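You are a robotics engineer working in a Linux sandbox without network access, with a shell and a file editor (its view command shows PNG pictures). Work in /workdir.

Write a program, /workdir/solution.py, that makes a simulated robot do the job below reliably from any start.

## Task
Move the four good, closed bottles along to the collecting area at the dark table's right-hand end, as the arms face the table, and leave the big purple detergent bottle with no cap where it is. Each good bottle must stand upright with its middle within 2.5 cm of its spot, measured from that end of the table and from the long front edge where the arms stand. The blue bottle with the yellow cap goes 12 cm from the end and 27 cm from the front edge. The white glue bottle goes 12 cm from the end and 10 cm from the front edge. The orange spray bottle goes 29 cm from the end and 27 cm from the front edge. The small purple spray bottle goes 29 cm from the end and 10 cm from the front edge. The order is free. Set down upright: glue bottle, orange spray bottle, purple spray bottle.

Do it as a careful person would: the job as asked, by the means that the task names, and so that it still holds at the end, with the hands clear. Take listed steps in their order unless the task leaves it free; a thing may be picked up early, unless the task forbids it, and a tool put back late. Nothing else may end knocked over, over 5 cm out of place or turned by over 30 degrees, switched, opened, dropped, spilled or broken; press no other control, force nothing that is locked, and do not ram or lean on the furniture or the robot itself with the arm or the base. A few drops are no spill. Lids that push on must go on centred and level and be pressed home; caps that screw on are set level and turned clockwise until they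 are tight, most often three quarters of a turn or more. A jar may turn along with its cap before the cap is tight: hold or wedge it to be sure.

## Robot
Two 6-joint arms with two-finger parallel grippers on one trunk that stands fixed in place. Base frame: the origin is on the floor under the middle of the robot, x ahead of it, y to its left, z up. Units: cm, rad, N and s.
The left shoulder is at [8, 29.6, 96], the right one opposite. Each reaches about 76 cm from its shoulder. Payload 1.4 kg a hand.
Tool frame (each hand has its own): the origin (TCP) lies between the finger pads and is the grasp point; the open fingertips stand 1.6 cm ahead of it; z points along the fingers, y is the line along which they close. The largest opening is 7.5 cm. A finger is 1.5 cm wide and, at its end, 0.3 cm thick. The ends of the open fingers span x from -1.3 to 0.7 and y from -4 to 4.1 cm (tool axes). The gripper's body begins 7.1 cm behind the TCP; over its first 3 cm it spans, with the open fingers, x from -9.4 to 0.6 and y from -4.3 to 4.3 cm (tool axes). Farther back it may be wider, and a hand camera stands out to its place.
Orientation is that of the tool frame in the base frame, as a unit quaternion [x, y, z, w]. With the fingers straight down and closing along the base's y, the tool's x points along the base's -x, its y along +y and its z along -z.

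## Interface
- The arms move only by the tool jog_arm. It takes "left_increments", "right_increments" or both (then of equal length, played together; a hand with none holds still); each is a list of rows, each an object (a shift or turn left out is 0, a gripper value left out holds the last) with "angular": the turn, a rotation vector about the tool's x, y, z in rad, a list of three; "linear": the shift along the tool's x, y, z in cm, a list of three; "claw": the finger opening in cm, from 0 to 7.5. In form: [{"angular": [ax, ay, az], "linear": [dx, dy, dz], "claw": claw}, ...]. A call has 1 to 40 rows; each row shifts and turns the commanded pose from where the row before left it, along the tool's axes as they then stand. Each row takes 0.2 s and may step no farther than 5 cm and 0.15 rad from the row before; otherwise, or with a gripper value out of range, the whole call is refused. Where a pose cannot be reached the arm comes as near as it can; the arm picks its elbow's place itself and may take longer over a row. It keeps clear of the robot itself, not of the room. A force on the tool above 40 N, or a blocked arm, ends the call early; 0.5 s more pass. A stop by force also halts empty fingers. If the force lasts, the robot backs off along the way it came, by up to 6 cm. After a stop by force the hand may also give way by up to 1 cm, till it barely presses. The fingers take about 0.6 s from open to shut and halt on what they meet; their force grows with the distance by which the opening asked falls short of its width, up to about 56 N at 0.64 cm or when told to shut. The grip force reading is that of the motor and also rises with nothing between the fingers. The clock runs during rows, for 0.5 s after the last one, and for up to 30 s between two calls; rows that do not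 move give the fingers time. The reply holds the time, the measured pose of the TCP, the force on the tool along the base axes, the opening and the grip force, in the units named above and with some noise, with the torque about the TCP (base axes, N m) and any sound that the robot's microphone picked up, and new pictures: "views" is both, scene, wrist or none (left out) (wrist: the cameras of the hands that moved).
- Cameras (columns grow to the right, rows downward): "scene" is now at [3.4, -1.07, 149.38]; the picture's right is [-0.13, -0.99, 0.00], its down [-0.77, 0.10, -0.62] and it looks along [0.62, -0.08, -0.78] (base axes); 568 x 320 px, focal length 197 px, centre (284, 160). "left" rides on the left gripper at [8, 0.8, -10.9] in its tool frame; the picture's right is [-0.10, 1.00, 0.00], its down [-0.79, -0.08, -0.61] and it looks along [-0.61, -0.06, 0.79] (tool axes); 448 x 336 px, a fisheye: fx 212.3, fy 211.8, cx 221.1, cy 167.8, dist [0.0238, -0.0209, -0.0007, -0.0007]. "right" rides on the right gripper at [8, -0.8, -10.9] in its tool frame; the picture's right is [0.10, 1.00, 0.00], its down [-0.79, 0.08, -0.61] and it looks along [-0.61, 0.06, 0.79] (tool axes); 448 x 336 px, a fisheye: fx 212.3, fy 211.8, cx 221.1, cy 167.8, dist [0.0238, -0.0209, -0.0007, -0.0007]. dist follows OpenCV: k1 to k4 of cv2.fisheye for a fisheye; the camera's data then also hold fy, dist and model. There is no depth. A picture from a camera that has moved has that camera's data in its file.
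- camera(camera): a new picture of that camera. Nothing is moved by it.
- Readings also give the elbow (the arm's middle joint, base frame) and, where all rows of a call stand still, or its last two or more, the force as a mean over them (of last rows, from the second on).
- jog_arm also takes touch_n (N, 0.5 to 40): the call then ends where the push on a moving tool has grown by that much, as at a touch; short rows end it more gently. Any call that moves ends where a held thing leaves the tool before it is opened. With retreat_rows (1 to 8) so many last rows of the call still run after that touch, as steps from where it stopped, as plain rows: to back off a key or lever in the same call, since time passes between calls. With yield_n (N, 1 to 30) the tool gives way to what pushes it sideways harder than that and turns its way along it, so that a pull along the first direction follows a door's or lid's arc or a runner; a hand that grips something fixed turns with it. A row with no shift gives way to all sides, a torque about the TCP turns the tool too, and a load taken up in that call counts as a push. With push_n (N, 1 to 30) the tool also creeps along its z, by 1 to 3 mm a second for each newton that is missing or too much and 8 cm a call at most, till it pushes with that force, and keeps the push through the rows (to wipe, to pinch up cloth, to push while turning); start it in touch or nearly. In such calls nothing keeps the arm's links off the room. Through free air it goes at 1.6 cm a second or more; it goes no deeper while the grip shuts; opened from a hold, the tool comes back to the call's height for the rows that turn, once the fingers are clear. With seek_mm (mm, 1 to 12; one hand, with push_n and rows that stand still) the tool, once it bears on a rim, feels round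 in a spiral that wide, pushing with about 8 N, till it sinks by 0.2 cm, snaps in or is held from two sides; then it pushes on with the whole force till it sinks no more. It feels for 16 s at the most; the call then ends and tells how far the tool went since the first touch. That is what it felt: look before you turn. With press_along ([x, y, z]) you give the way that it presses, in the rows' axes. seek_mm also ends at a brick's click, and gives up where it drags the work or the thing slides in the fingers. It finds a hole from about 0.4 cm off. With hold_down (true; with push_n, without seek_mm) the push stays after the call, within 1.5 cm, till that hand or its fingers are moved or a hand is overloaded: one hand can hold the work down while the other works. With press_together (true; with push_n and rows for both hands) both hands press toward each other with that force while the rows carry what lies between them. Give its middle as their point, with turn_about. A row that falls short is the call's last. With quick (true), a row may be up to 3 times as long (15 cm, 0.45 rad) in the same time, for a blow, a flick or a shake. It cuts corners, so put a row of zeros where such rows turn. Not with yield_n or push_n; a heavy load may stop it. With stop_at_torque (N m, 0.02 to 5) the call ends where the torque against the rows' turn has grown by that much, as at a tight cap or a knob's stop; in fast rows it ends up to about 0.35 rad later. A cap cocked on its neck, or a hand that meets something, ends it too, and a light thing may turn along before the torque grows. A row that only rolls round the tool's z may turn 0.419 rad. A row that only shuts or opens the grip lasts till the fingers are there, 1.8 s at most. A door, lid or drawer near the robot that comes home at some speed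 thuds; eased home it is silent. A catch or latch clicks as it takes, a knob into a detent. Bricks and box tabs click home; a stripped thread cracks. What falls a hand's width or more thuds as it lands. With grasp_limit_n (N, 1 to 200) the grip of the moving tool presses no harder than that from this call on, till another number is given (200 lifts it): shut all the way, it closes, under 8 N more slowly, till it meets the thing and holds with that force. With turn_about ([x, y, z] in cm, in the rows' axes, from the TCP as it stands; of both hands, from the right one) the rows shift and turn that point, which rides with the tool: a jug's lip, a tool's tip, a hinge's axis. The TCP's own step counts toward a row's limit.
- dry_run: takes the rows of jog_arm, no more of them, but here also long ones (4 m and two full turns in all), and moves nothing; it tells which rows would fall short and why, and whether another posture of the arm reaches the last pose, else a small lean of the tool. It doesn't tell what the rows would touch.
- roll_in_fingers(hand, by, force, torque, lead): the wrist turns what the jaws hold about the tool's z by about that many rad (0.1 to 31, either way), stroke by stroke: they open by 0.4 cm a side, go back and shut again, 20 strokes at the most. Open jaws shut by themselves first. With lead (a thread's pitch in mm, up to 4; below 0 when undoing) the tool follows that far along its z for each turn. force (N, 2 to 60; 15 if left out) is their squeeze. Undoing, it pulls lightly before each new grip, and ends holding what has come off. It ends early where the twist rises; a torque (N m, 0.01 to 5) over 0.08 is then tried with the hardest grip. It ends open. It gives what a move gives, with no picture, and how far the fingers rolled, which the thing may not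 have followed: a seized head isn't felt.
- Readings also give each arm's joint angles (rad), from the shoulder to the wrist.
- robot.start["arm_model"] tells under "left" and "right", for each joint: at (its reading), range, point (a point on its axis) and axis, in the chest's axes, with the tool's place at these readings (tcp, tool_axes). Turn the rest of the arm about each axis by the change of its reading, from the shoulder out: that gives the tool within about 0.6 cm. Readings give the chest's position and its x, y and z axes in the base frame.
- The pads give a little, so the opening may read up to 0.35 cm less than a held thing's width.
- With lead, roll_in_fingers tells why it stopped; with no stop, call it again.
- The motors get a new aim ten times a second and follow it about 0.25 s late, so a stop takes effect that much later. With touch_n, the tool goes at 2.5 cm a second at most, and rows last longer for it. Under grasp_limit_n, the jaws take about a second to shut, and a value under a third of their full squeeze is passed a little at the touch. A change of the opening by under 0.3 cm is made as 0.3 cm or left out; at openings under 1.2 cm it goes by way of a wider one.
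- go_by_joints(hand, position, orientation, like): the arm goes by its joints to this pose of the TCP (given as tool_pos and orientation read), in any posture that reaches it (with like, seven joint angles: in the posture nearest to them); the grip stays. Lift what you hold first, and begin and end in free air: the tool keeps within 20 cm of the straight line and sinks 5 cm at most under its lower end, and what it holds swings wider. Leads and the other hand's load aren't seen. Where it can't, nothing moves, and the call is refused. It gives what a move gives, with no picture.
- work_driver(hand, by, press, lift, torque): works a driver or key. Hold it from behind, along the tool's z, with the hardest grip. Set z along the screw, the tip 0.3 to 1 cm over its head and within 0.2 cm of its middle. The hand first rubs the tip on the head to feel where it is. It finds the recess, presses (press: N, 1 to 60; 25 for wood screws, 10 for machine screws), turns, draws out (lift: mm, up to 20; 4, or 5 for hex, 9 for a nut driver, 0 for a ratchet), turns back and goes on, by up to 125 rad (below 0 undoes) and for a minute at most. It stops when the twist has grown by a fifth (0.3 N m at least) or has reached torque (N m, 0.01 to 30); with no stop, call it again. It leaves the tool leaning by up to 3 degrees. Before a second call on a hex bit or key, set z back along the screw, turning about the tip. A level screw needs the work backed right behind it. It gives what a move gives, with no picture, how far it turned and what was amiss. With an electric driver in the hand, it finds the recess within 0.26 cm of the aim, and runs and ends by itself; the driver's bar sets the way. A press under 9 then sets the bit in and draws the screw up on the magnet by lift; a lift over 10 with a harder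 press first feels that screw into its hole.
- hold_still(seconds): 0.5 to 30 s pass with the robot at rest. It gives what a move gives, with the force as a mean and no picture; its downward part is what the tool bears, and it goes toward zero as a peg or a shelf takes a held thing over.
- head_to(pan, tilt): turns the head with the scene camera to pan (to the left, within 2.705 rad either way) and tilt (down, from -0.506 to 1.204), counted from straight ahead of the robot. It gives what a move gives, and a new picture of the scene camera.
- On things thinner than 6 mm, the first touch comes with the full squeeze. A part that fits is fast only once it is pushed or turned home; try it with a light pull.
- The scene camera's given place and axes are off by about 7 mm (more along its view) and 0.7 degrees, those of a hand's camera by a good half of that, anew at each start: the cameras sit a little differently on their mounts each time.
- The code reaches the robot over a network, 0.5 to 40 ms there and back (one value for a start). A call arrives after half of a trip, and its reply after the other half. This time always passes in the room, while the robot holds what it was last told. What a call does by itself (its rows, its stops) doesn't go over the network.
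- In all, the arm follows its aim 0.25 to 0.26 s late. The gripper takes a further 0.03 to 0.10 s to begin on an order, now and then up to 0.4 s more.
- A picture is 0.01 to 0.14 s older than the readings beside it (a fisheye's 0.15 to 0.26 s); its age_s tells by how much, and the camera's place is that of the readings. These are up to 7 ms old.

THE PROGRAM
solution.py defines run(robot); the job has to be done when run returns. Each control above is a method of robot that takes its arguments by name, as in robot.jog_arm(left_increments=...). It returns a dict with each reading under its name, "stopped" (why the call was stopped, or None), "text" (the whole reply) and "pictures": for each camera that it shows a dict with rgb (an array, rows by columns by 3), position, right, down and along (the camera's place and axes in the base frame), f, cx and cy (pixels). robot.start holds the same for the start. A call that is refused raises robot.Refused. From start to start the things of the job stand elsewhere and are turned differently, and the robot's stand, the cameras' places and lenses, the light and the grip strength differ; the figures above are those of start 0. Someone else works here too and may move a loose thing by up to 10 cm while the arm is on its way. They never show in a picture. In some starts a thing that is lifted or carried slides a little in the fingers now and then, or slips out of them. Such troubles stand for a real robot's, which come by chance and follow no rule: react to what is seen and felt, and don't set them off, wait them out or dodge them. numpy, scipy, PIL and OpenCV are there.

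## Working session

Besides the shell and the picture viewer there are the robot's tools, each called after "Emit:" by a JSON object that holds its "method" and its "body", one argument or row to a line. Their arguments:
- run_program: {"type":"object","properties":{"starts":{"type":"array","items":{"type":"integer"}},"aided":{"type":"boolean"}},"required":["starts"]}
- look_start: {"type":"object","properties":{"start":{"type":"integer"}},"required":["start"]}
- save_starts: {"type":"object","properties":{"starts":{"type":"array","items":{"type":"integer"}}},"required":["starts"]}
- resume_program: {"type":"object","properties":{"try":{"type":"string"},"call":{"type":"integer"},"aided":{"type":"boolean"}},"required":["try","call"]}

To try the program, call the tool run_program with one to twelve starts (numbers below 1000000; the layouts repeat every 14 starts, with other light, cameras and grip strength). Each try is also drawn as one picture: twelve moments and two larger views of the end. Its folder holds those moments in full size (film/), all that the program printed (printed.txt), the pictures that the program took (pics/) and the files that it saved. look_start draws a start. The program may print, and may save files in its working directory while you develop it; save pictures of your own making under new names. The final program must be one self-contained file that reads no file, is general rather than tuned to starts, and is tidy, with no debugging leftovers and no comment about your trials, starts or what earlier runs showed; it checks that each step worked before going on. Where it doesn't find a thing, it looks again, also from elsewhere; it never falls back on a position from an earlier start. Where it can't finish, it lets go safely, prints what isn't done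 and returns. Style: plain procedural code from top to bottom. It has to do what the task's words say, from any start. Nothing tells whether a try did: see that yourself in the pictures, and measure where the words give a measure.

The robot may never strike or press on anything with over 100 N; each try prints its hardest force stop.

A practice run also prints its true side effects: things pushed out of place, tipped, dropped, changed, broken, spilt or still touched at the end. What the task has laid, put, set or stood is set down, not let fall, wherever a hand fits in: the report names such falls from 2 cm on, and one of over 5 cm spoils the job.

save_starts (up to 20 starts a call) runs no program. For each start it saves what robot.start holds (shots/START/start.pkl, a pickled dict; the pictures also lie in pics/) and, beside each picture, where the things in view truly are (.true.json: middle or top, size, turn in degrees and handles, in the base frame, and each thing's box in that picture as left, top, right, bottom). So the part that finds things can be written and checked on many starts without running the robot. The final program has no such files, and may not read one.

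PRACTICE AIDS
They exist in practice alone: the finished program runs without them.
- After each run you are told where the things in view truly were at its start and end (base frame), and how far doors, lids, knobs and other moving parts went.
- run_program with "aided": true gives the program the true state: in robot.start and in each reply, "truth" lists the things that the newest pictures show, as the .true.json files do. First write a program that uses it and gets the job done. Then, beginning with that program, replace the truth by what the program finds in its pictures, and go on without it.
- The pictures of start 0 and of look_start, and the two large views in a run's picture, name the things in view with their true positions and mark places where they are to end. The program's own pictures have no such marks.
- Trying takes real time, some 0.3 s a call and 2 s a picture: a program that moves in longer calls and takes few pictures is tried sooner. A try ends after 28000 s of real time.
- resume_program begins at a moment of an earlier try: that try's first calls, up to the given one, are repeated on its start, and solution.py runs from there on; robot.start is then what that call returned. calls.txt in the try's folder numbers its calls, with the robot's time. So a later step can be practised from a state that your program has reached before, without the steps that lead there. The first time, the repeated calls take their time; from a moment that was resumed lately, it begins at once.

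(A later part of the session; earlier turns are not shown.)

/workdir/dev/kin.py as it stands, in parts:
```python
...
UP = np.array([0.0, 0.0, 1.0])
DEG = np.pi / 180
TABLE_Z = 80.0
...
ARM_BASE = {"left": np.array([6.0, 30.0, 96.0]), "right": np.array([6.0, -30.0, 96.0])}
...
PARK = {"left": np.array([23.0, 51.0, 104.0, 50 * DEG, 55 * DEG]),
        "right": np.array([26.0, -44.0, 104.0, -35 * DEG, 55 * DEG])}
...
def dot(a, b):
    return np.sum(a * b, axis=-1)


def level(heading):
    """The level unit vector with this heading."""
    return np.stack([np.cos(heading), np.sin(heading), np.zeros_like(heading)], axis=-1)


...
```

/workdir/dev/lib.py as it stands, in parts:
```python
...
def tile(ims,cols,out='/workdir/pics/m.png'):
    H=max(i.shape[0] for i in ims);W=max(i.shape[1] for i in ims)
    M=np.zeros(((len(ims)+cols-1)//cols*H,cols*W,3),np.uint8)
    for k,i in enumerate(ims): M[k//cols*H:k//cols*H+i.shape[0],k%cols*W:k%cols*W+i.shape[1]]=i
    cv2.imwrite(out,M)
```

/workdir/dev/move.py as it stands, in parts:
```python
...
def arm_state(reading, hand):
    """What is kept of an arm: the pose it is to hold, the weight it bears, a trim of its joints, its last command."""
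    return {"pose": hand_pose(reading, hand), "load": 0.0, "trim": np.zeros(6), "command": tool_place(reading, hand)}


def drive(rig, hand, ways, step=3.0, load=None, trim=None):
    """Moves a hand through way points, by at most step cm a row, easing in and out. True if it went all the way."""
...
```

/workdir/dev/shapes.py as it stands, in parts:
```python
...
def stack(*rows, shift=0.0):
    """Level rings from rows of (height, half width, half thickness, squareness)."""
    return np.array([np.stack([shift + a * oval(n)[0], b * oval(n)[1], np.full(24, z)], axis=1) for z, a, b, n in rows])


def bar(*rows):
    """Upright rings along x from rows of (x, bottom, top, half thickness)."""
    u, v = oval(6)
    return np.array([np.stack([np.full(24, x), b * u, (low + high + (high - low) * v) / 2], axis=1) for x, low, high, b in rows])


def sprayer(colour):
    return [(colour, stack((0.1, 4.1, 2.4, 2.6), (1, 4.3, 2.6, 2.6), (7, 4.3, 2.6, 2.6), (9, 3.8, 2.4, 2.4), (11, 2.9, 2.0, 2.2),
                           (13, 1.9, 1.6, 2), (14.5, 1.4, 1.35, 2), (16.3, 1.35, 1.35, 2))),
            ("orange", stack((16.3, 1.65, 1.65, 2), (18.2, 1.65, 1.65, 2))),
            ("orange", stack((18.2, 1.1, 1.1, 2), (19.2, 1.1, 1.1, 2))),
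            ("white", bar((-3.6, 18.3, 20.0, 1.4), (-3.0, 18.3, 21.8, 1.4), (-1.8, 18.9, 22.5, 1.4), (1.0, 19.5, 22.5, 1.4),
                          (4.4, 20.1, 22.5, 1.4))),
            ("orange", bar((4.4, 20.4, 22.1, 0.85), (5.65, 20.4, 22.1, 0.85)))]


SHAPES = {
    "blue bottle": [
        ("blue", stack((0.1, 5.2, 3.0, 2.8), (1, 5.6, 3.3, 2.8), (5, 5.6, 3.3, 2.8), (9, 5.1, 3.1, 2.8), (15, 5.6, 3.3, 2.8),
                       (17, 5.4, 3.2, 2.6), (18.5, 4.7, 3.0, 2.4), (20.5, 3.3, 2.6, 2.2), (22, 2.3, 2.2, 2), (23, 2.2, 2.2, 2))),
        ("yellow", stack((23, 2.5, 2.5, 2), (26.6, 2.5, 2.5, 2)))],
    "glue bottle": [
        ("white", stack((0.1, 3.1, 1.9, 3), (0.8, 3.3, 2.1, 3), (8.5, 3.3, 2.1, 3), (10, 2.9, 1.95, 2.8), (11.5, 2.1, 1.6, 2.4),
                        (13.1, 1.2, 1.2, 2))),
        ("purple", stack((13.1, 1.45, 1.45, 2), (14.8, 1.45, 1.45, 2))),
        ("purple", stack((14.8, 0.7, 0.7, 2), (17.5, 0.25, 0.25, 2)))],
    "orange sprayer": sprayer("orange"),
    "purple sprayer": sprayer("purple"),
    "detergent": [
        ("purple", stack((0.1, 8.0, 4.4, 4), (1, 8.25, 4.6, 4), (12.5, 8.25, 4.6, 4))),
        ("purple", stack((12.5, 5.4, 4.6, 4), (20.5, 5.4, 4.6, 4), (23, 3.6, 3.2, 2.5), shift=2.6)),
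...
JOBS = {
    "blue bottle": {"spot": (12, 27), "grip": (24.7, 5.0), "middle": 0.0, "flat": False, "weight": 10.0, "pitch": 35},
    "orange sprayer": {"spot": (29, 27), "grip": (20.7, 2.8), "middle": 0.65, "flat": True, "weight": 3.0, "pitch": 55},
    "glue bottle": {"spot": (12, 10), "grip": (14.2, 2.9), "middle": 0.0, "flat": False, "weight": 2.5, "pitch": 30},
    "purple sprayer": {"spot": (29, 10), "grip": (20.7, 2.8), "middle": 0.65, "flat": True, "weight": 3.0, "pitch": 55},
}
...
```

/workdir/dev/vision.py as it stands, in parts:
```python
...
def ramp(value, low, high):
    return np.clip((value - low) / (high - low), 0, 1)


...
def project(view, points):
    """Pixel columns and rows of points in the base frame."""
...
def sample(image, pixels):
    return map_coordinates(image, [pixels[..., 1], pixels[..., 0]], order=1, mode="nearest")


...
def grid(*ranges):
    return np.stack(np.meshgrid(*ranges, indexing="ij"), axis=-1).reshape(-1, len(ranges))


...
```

```bash
cd /workdir && cat dev/refine.py dev/cam.py dev/mont.py; cat shots/0/pics/000_scene.true.json | head -c 3000; echo; ls runs/006_start1; nproc; free -g
```

```text
exec(open('/workdir/dev/lib.py').read())
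NM={'fabric softener':'blue bottle','glue bottle':'glue bottle','stain spray bottle':'orange sprayer','linen spray bottle':'purple sprayer','laundry detergent':'detergent'}
# rows: value, with a parallel mask of free entries
DEF={
'blue':[('blue','s',[(0.1,5.2,3.0,2.8),(1,5.6,3.3,2.8),(5,5.6,3.3,2.8),(9,5.1,3.1,2.8),(12,5.25,3.2,2.8),(15,5.6,3.3,2.8),(17,5.4,3.2,2.6),(18.5,4.7,3.0,2.4),(20.5,3.3,2.6,2.2),(22,2.3,2.2,2),(23,2.2,2.2,2)]),('yellow','s',[(23,2.5,2.5,2),(26.6,2.5,2.5,2)])],
'glue':[('white','s',[(0.1,3.1,1.9,3),(0.8,3.3,2.1,3),(8.5,3.3,2.1,3),(10,2.9,1.95,2.8),(11.5,2.1,1.6,2.4),(12.5,1.4,1.35,2.0),(13.1,1.3,1.3,2)]),('purple','s',[(13.1,1.5,1.5,2),(14.8,1.5,1.5,2)]),('purple','s',[(14.8,0.7,0.7,2),(17.5,0.25,0.25,2)])],
'spray':[('BODY','s',[(0.1,4.1,2.4,2.6),(1,4.3,2.6,2.6),(7,4.3,2.6,2.6),(9,3.8,2.4,2.4),(11,2.9,2.0,2.2),(13,1.9,1.6,2),(14.5,1.4,1.35,2),(16.3,1.35,1.35,2)]),('orange','s',[(16.3,1.65,1.65,2),(18.2,1.65,1.65,2)]),('orange','s',[(18.2,1.1,1.1,2),(19.2,1.1,1.1,2)]),
  ('white','b',[(-3.6,18.3,20.0,1.3),(-3.0,18.1,21.8,1.3),(-1.8,18.9,22.5,1.3),(1.0,19.5,22.5,1.3),(4.4,20.1,22.5,1.3)]),('orange','b',[(4.4,20.4,22.1,0.85),(5.65,20.4,22.1,0.85)])]}
KIND={'blue bottle':'blue','glue bottle':'glue','orange sprayer':'spray','purple sprayer':'spray'}
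def build(kind,x,body='orange'):
    out=[];k=0
    for c,t,rows in DEF[kind]:
        r=x[k:k+4*len(rows)].reshape(-1,4); k+=r.size
        out.append((body if c=='BODY' else c,(stack if t=='s' else bar)(*r)))
    return out
def tie(kind):
    """matrix from free parameters to row entries, and prior sigmas"""
    x0=np.concatenate([np.ravel(r) for _,_,r in DEF[kind]]).astype(float); cols=[]; sig=[]; k=0; zs={}
    def add(idx,s): v=np.zeros(len(x0)); v[idx]=1; cols.append(v); sig.append(s); return v
    for pi,(c,t,rows) in enumerate(DEF[kind]):
        for ri,r in enumerate(rows):
            if t=='s':
                edge=(ri==0 and pi>0) or ri==len(rows)-1
                if edge:
                    if r[0] in zs: zs[r[0]][k]=1
                    else: zs[r[0]]=add([k],.003 if r[0] in(26.6,17.5) else .3)
                if r[1]==r[2]: add([k+1,k+2],.003 if c=='yellow' else .2)
                else: add([k+1],.2); add([k+2],.2); add([k+3],.4)
            else:
                add([k],.25); add([k+1],.3); add([k+2],.003 if r[2]==22.5 and ri==3 else .3); add([k+3],.1)
            k+=4
    return x0,np.array(cols).T,np.array(sig)
def flat(shape): return np.vstack([r.reshape(-1,3) for _,r in shape])
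def setshape(kind,x):
    for n,k in KIND.items():
        if k==kind: SHAPES[n]=build(kind,x,n.split()[0])
def views(runs):
    for run in runs:
        T={}
        for l in pickle.load(open(f'/workdir/runs/{run}/log.pkl','rb')):
            if len(l)==3:
                t,c,r=l
                for q in r.get('truth',[]):
                    if q['name'] in NM: T[NM[q['name']]]=q
                if run.startswith('005') and ('linen' in t or 'stain' in t): continue
            else: t,n,c,r,T=l[:5]
            if c!='scene': yield t,r['pictures'][c],dict(T)
if __name__=='__main__':
  for kind in DEF: setshape(kind,tie(kind)[0])
  obs={k:[] for k in DEF}
  for t,pic,T in views(sys.argv[1:]):
    v=view_of(pic)
    for n in JOBS:
        if n not in T or T[n]['tilt']>6: continue
        o,a=upright(true_place(n,T[n])); o[2]=T[n]['centre'][2]-T[n]['size'][2]/2
        g=o+JOBS[n]['grip'][0]*UP; u=project(v,g)
        if not(30<u[0]<420 and 10<u[1]<190) or np.linalg.norm(g-v['position'])>42: continue
        o,a,m=find_ahead(v,n,o,a,4)
        if m>.42: obs[KIND[n]].append([v,n,o,a,T[n]['yaw']])
  for kind,O in obs.items():
    x0,M,sig=tie(kind); th=np.zeros(len(sig))
    for it in range(7):
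        setshape(kind,x0+M@th); P0=flat(build(kind,x0+M@th)); dP=np.array([(flat(build(kind,x0+M@(th+1e-3*e)))-P0)/1e-3 for e in np.eye(len(th))]); tr=cKDTree(P0)
        H=np.diag(sig**-2.); b=-th/sig**2; ms=[]; res=[]
        for ob in O:
            v,n,o,a,_=ob; o,a,m=fit_outline(v,n,o,a,np.array([3,3,3,.07,.07,.1]),(4,3)); ob[2:4]=o,a; ms.append(m)
            p,nr,c=outline(v,n,o,a)
            if m<.4 or len(p)<20: continue
            off=np.arange(-4,4.01,.25); px=project(v,o+p@a.T); con,bel=edge_strength(v,px,nr,c,off)
            st=(con>=np.roll(con,1,1))*(con>=np.roll(con,-1,1))*con*bel; st[:,[0,-1]]=0; k=st.argmax(1); gap=off[k]; w=ramp(st[np.arange(len(k)),k],.08,.35)/(1+(gap/(2 if it<4 else 1.2))**2)**2/6
            # shape slopes: from the two vertices that each point lies between
            d,i=tr.query(p,k=len(P0)); A=P0[i[:,0]]; best=np.zeros(len(p),int); 
            seg=P0[None]-A[:,None]; s=np.clip(dot(seg,(p-A)[:,None])/(dot(seg,seg)+1e-9),0,1); e=np.linalg.norm(A[:,None]+s[...,None]*seg-p[:,None],axis=2)+1e-4*np.linalg.norm(seg,axis=2)
            j=e.argmin(1); s=s[np.arange(len(p)),j][:,None]; D=(1-s)*dP[:,i[:,0]]+s*dP[:,j]
            Js=(dot(project(v,o+(p+.01*D)@a.T)-px,nr)/.01).T; arms=(p-[0,0,JOBS[n]['grip'][0]])@a.T
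            Jp=np.stack([dot(project(v,o+p@a.T+.01*mv)-px,nr)/.01 for mv in [*np.eye(3),*(np.cross(ax,arms) for ax in np.eye(3))]],1)
            Hp=(Jp.T*w)@Jp+np.diag(np.array([3,3,3,.05,.05,.04])**-2.); C=(Js.T*w)@Jp
            H+=(Js.T*w)@Js-C@np.linalg.solve(Hp,C.T); b+=(Js.T*w)@gap-C@np.linalg.solve(Hp,(Jp.T*w)@gap); res.append(np.sqrt((w*gap**2).sum()/w.sum()))
        th+=np.linalg.solve(H,b)
    print(kind,len(O),'match',np.round(np.mean(ms),2),'rms',np.round(np.mean(res),2)); x=x0+M@th; k=0
    for c,t,rows in DEF[kind]:
        r=x[k:k+4*len(rows)].reshape(-1,4); k+=r.size; print('  ',c,', '.join(str(tuple(np.round(q,2).tolist())) for q in r))
import numpy as np, cv2, pickle
def project(c,P):
    d=np.asarray(P,float)-c['position']; x,y,z=d@c['right'],d@c['down'],d@c['along']
    if 'dist' not in c: return np.stack([c['cx']+c['f']*x/z,c['cy']+c['f']*y/z],-1)
    r=np.hypot(x,y)+1e-9; t=np.arctan2(r,z); k=c['dist']; td=t*(1+k[0]*t**2+k[1]*t**4+k[2]*t**6+k[3]*t**8)
    return np.stack([c['cx']+c['f']*td*x/r,c['cy']+c['fy']*td*y/r],-1)
def ray(c,uv):
    uv=np.asarray(uv,float); x=(uv[...,0]-c['cx'])/c['f']; y=(uv[...,1]-c['cy'])/c.get('fy',c['f']); z=np.ones_like(x)
    if 'dist' in c:
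        td=np.hypot(x,y)+1e-9; t=td.copy(); k=c['dist']
        for _ in range(8): t=td/(1+k[0]*t**2+k[1]*t**4+k[2]*t**6+k[3]*t**8)
        x,y,z=x/td*np.sin(t),y/td*np.sin(t),np.cos(t)
    d=x[...,None]*c['right']+y[...,None]*c['down']+z[...,None]*c['along']
    return d/np.linalg.norm(d,axis=-1,keepdims=True)
def rect(c,o,u,v,ur,vr,s=25,grid=True):
    o,u,v=map(lambda a:np.array(a,float),(o,u,v))
    U,V=np.meshgrid(np.arange(ur[0],ur[1],1/s),np.arange(vr[1],vr[0],-1/s))
    uv=project(c,o+U[...,None]*u+V[...,None]*v).astype(np.float32)
    im=cv2.remap(c['rgb'],uv[...,0],uv[...,1],cv2.INTER_CUBIC); im=(255*(im/255.)**.7).astype(np.uint8)[...,::-1].copy()
    if grid:
        g=im.copy()
        for a in range(int(np.ceil(ur[0])),int(ur[1])+1):
            x=int((a-ur[0])*s); cv2.line(g,(x,0),(x,g.shape[0]),(0,255,0) if a%5==0 else (255,255,0),1)
        for b in range(int(np.ceil(vr[0])),int(vr[1])+1):
            y=int((vr[1]-b)*s); cv2.line(g,(0,y),(g.shape[1],y),(0,255,0) if b%5==0 else (255,255,0),1)
        im=cv2.addWeighted(im,.75,g,.25,0)
        for a in range(int(np.ceil(ur[0])),int(ur[1])+1):
            if a%5==0: cv2.putText(im,str(a),(int((a-ur[0])*s),12),0,.45,(0,0,255),1)
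        for b in range(int(np.ceil(vr[0])),int(vr[1])+1):
            if b%5==0: cv2.putText(im,str(b),(0,int((vr[1]-b)*s)),0,.45,(0,0,255),1)
    return im
import sys,cv2,numpy as np,glob
def mont(files,cols,scale,out='pics/m.png',gamma=.75,crop=None):
    ims=[cv2.imread(f) for f in files]
    if crop: ims=[i[crop[1]:crop[3],crop[0]:crop[2]] for i in ims]
    ims=[cv2.resize((255*(i/255.)**gamma).astype(np.uint8),None,fx=scale,fy=scale,interpolation=cv2.INTER_CUBIC if scale>1 else cv2.INTER_AREA) for i in ims]
    for i,f in zip(ims,files): cv2.putText(i,f.split('/')[-1][:-4],(3,14),0,.5,(0,255,0),1)
    H=max(i.shape[0] for i in ims);W=max(i.shape[1] for i in ims)
    rows=(len(ims)+cols-1)//cols; M=np.zeros((rows*H,cols*W,3),np.uint8)
    for k,i in enumerate(ims): M[k//cols*H:k//cols*H+i.shape[0],k%cols*W:k%cols*W+i.shape[1]]=i
    cv2.imwrite(out,M)
if __name__=='__main__': mont(sys.argv[4:],int(sys.argv[2]),float(sys.argv[3]),sys.argv[1])
{"time_s": 0.0, "things": [{"name": "fabric softener", "centre": [58.2, 15.8, 93.1], "size": [11.2, 6.6, 26.3], "yaw": -90.0, "tilt": 0, "foot_top_z": [80.0, 106.3], "box": [202, 125, 240, 171]}, {"name": "table right end", "top": [58.5, -24.0, 80.0], "size": [34.0, 35.0], "yaw": -90.0}, {"name": "glue bottle", "centre": [46.6, 18.8, 88.7], "size": [6.6, 4.2, 17.5], "yaw": 30.0, "tilt": 0, "foot_top_z": [80.0, 97.5], "box": [203, 162, 225, 195]}, {"name": "stain spray bottle", "centre": [61.9, 34.8, 91.2], "size": [9.9, 5.2, 22.5], "yaw": -90.0, "tilt": 0, "foot_top_z": [80.0, 102.5], "box": [144, 122, 195, 167]}, {"name": "linen spray bottle", "centre": [45.0, 33.0, 91.2], "size": [9.9, 5.2, 22.5], "yaw": -90.0, "tilt": 0, "foot_top_z": [80.0, 102.5]}, {"name": "linen spray bottle trigger", "centre": [45.0, 36.1, 98.0], "handles":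 [[45.0, 36.8, 97.5]], "moves": "turns", "axis": [-1.0, 0.0, 0.0], "pivot": [45.0, 35.7, 100.3], "now": -0.0, "shut_open": [0.0, 20.0]}, {"name": "lid", "centre": [58.2, 15.8, 104.8], "size": [5.0, 5.0, 3.6], "yaw": -90.0, "tilt": 0, "foot_top_z": [103.0, 106.6], "box": [202, 113, 220, 130]}, {"name": "stain spray bottle trigger", "centre": [61.9, 37.9, 98.0], "handles": [[61.9, 38.6, 97.5]], "moves": "turns", "axis": [-1.0, 0.0, 0.0], "pivot": [61.9, 37.5, 100.3], "now": -0.0, "shut_open": [0.0, 20.0], "box": [153, 132, 160, 140]}, {"name": "laundry detergent", "centre": [59.0, 51.0, 94.1], "size": [16.5, 9.2, 28.3], "yaw": -90.0, "tilt": 0, "foot_top_z": [80.0, 108.3], "handles": [[59.0, 44.3, 96.3]], "box": [86, 123, 157, 169]}, {"name": "chevron reflector", "centre": [70.4, 12.0, 80.0], "corners": [[74.0, 12.0, 80.0], [69.3, 17.2, 80.0], [67.7, 15.8, 80.0], [69.3, 6.8, 80.0]], "top_z": 80.0, "own_corners": [[67.7, 15.8, 80.0], [67.7, 8.2, 80.0], [74.0, 12.0, 80.0], [74.0, 12.0, 80.0]], "lies_open": 1.0, "box": [234, 139, 247, 147]}]}
calls.txt
film
film.png
log.pkl
pics
printed.txt
solution.py
2
               total        used        free      shared  buff/cache   available
Mem:               3           0           3           0           0           3
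Swap:              0           0           0
```

View /workdir/start0/pics/000_scene.png

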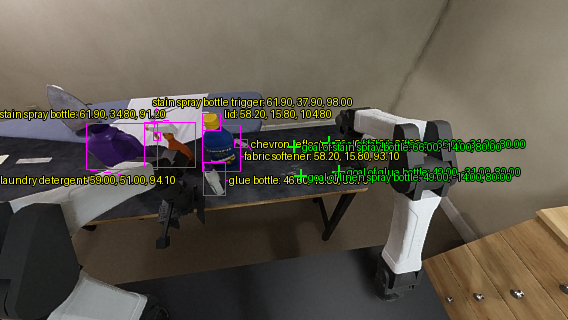

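```bash
cd /workdir && python3 - <<'EOF'
s=open('dev/shapes.py').read()
a=s.index('def sprayer(colour):'); b=s.index('    "detergent": [')
s=s[:a]+'''def sprayer(colour):
    return [(colour, stack((0.1, 4.05, 2.55, 2.6), (1, 4.25, 2.6, 2.6), (7, 4.25, 2.55, 2.7), (9, 3.9, 2.35, 2.3),
                           (11, 2.75, 1.85, 2.3), (13, 1.6, 1.6, 2), (14.5, 1.3, 1.25, 2), (16.4, 1.3, 1.3, 2))),
            ("orange", stack((16.4, 1.57, 1.57, 2), (18.2, 1.57, 1.57, 2))),
            ("orange", stack((18.2, 1.1, 1.1, 2), (19.45, 1.1, 1.1, 2))),
            ("white", bar((-3.65, 18.35, 19.95, 1.25), (-3.05, 18.2, 22.0, 1.3), (-2.05, 18.85, 22.45, 1.3),
                          (1.0, 19.3, 22.5, 1.3), (4.4, 20.35, 22.5, 1.27))),
            ("orange", bar((4.5, 20.6, 22.15, 0.85), (5.65, 20.6, 22.15, 0.85)))]


SHAPES = {
    "blue bottle": [
        ("blue", stack((0.1, 5.25, 3.0, 2.75), (1, 5.6, 3.3, 2.7), (5, 5.5, 3.3, 2.7), (9, 4.8, 3.05, 2.6), (12, 5.3, 3.2, 2.8),
                       (15, 5.65, 3.3, 2.85), (17, 5.4, 3.2, 2.7), (18.5, 4.55, 3.0, 2.3), (20.5, 3.2, 2.6, 2.2),
                       (22, 2.3, 2.25, 2), (22.9, 2.2, 2.2, 2))),
        ("yellow", stack((22.9, 2.5, 2.5, 2), (26.6, 2.5, 2.5, 2)))],
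    "glue bottle": [
        ("white", stack((0.1, 3.1, 1.9, 3), (0.8, 3.33, 2.0, 3), (8.5, 3.37, 2.03, 3), (10, 3.1, 1.9, 2.8), (11.5, 2.1, 1.6, 2.4),
                        (12.5, 1.42, 1.4, 2), (13.2, 1.25, 1.25, 2))),
        ("purple", stack((13.2, 1.43, 1.43, 2), (14.65, 1.43, 1.43, 2))),
        ("purple", stack((14.65, 0.75, 0.75, 2), (17.5, 0.25, 0.25, 2)))],
    "orange sprayer": sprayer("orange"),
    "purple sprayer": sprayer("purple"),
'''+s[b:]
s=s.replace('"grip": (24.7, 5.0), "middle": 0.0, "flat": False, "weight": 10.0','"grip": (24.7, 4.85), "middle": 0.0, "flat": False, "weight": 11.0')
s=s.replace('"grip": (20.7, 2.8), "middle": 0.65, "flat": True, "weight": 3.0','"grip": (20.7, 2.4), "middle": 0.65, "flat": True, "weight": 5.5')
s=s.replace('"weight": 2.5','"weight": 2.8')
open('dev/shapes.py','w').write(s)
EOF
cat > dev/t1.py <<'EOF'
exec(open('/workdir/dev/lib.py').read())
ims=[]
for run in ['004_start13','005_start2','006_start1']:
    L=pickle.load(open(f'runs/{run}/log.pkl','rb'))
    print(run,[(l[0],l[1] if len(l)==3 else l[2]) for l in L][:60])
    k=0
    for l in L:
        c,r=(l[1],l[2]) if len(l)==3 else (l[2],l[3])
        if c=='scene' and (k==0):
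            ims.append(cv2.resize((255*(r['pictures']['scene']['rgb']/255)**.7).astype(np.uint8)[...,::-1],None,fx=2,fy=2,interpolation=cv2.INTER_CUBIC)); k+=1
tile(ims,1)
EOF
python3 dev/t1.py
```

```text
004_start13 [('', 'scene'), ('', 'scene'), ('', 'scene'), ('', 'scene'), ('', 'scene'), ('', 'scene'), ('', 'scene'), ('', 'scene'), ('', 'scene'), ('', 'left'), ('', 'scene'), ('', 'left'), ('', 'scene'), ('', 'left'), ('', 'scene'), ('', 'right'), ('', 'scene'), ('', 'right'), ('', 'scene'), ('', 'left'), ('', 'right'), ('', 'left'), ('', 'right')]
005_start2 [('', 'scene'), ('softener d13', 'right'), ('softener d8', 'right'), ('softener d4', 'right'), ('softener d0', 'right'), ('softener at', 'scene'), ('softener closed', 'right'), ('softener held', 'right'), ('softener held', 'scene'), ('softener over', 'right'), ('softener over', 'scene'), ('softener down', 'scene'), ('softener open', 'right'), ('softener off', 'right'), ('softener done', 'scene'), ('glue d13', 'right'), ('glue d8', 'right'), ('glue d4', 'right'), ('glue d0', 'right'), ('glue at', 'scene'), ('glue closed', 'right'), ('glue held', 'right'), ('glue held', 'scene'), ('glue over', 'right'), ('glue over', 'scene'), ('glue down', 'scene'), ('glue open', 'right'), ('glue off', 'right'), ('glue done', 'scene'), ('linen d13', 'left'), ('linen d8', 'left'), ('linen d4', 'left'), ('linen d0', 'left'), ('linen at', 'scene'), ('linen closed', 'left'), ('linen held', 'left'), ('linen held', 'scene'), ('linen over', 'left'), ('linen over', 'scene'), ('linen down', 'scene'), ('linen open', 'left'), ('linen off', 'left'), ('linen done', 'scene'), ('stain d13', 'left'), ('stain d8', 'left'), ('stain d4', 'left'), ('stain d0', 'left'), ('stain at', 'scene'), ('stain closed', 'left'), ('stain held', 'left'), ('stain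 held', 'scene'), ('stain over', 'left'), ('stain over', 'scene'), ('stain down', 'scene'), ('stain open', 'left'), ('stain off', 'left'), ('stain done', 'scene')]
006_start1 [('survey', 'scene'), ('d11.0', 'right'), ('standoff', 'scene'), ('d6', 'right'), ('d2.5', 'right'), ('d0', 'right'), ('closed', 'right'), ('held', 'right'), ('carry', 'right'), ('carry', 'right'), ('carry', 'right'), ('over', 'scene'), ('down', 'scene'), ('open', 'right'), ('off', 'right'), ('survey', 'scene'), ('d11.0', 'right'), ('standoff', 'scene'), ('d6', 'right'), ('d2.5', 'right'), ('d0', 'right'), ('closed', 'right'), ('held', 'right'), ('carry', 'right'), ('carry', 'right'), ('carry', 'right'), ('over', 'scene'), ('down', 'scene'), ('open', 'right'), ('off', 'right'), ('survey', 'scene'), ('d11.0', 'left'), ('standoff', 'scene'), ('d6', 'left'), ('d2.5', 'left'), ('d0', 'left'), ('closed', 'left'), ('held', 'left'), ('carry', 'left'), ('carry', 'left'), ('carry', 'left'), ('over', 'scene'), ('down', 'scene'), ('open', 'left'), ('off', 'left'), ('survey', 'scene'), ('d11.0', 'right'), ('standoff', 'scene'), ('d6', 'right'), ('d2.5', 'right'), ('d0', 'right'), ('closed', 'right'), ('held', 'right'), ('carry', 'right'), ('carry', 'right'), ('carry', 'right'), ('over', 'scene'), ('down', 'scene'), ('open', 'right'), ('off', 'right')]
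```

View /workdir/pics/m.png

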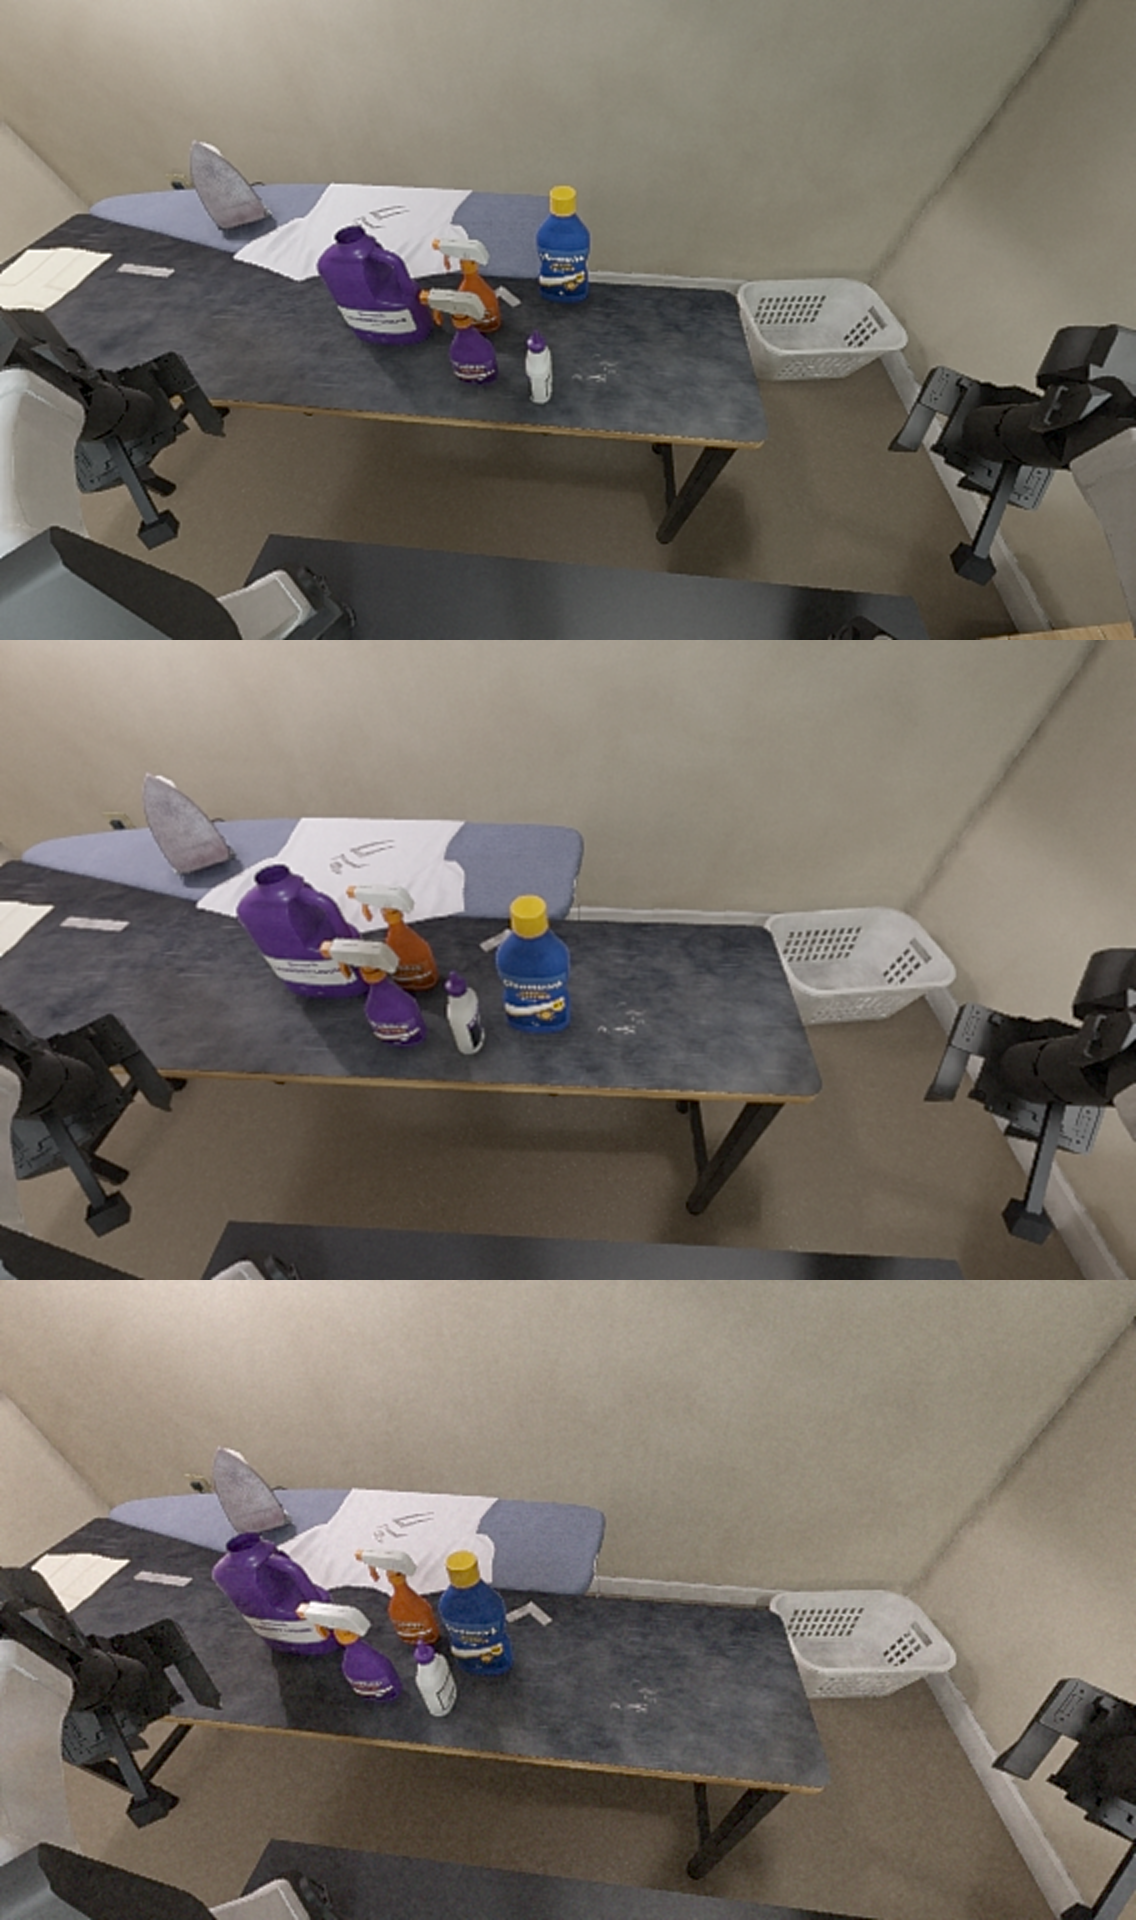

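```bash
cd /workdir && cat >> dev/vision.py <<'EOF'


def strongest_step(view, image, start, heading, offsets, stations):
    """The line on the table's plane across which an image falls most, searched from start along about this heading.

    Gives a point on it, the heading across it and the size of the step."""
    lines = []
    for turn in heading + np.arange(-8, 8.1, 0.4) * DEG:
        points = start + offsets[:, None, None] * level(turn) + stations[:, None] * level(turn + np.pi / 2)
        values = sample(image, project(view, points))
        steps = np.sort(values[:-6] - values[6:], axis=1)[:, len(stations) // 8:-len(stations) // 4].mean(axis=1)
        lines.append((start + offsets[3 + steps.argmax()] * level(turn), turn, steps.max()))
    return max(lines, key=lambda line: line[2])


def find_goals(view):
    """The bottles' spots, from the table's wooden front edge and from where its dark top ends; None if they don't show."""
    red, green, blue = cv2.split(np.log(cv2.GaussianBlur(view["rgb"].astype(np.float32) / 255, (0, 0), 0.6) + 0.06))
    warmth, light = red - blue, (red + green + blue) / 3
    front, inward, front_step = strongest_step(view, warmth + 0.3 * light, TABLE_Z * UP, 0.0, np.arange(20, 60, 0.15), np.arange(-25, 30.0))
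    depth, length = level(inward), level(inward + np.pi / 2)
    top = project(view, front + grid(np.arange(3, 38.0), np.arange(-20, 10.0)) @ np.array([depth, length]))
    other = np.maximum(ramp(warmth - np.median(sample(warmth, top)), 0.03, 0.25), ramp(light - np.median(sample(light, top)), 0.35, 0.9))
    end, _, end_step = strongest_step(view, other, front + 16 * depth, inward + np.pi / 2, np.arange(-65, -10, 0.15), np.arange(-13, 13, 0.5))
    if front_step < 0.1 or end_step < 0.2:
        return None
    corner = front + dot(end - front, length) * length
    return {name: (corner + job["spot"][0] * length + job["spot"][1] * depth)[:2] for name, job in JOBS.items()}
EOF
cat > dev/e4.py <<'EOF'

import pickle
def run(robot):
    rig={'robot':robot,'now':robot.start,**{h:arm_state(robot.start,h) for h in ARM_BASE}}
    for h in ARM_BASE:
        p=rig[h]['pose']
        drive(rig,h,[[23,p[1],p[2]+1,0,p[4]],[23,p[1],104,0,70*DEG],PARK[h]])
    L=[robot.head_to(pan=.1,tilt=.8),robot.head_to(pan=-.15,tilt=.95)]
    pickle.dump(L,open('survey.pkl','wb'))
EOF
cat dev/kin.py dev/shapes.py dev/move.py dev/e4.py > solution.py
```

```text
(no output)
```

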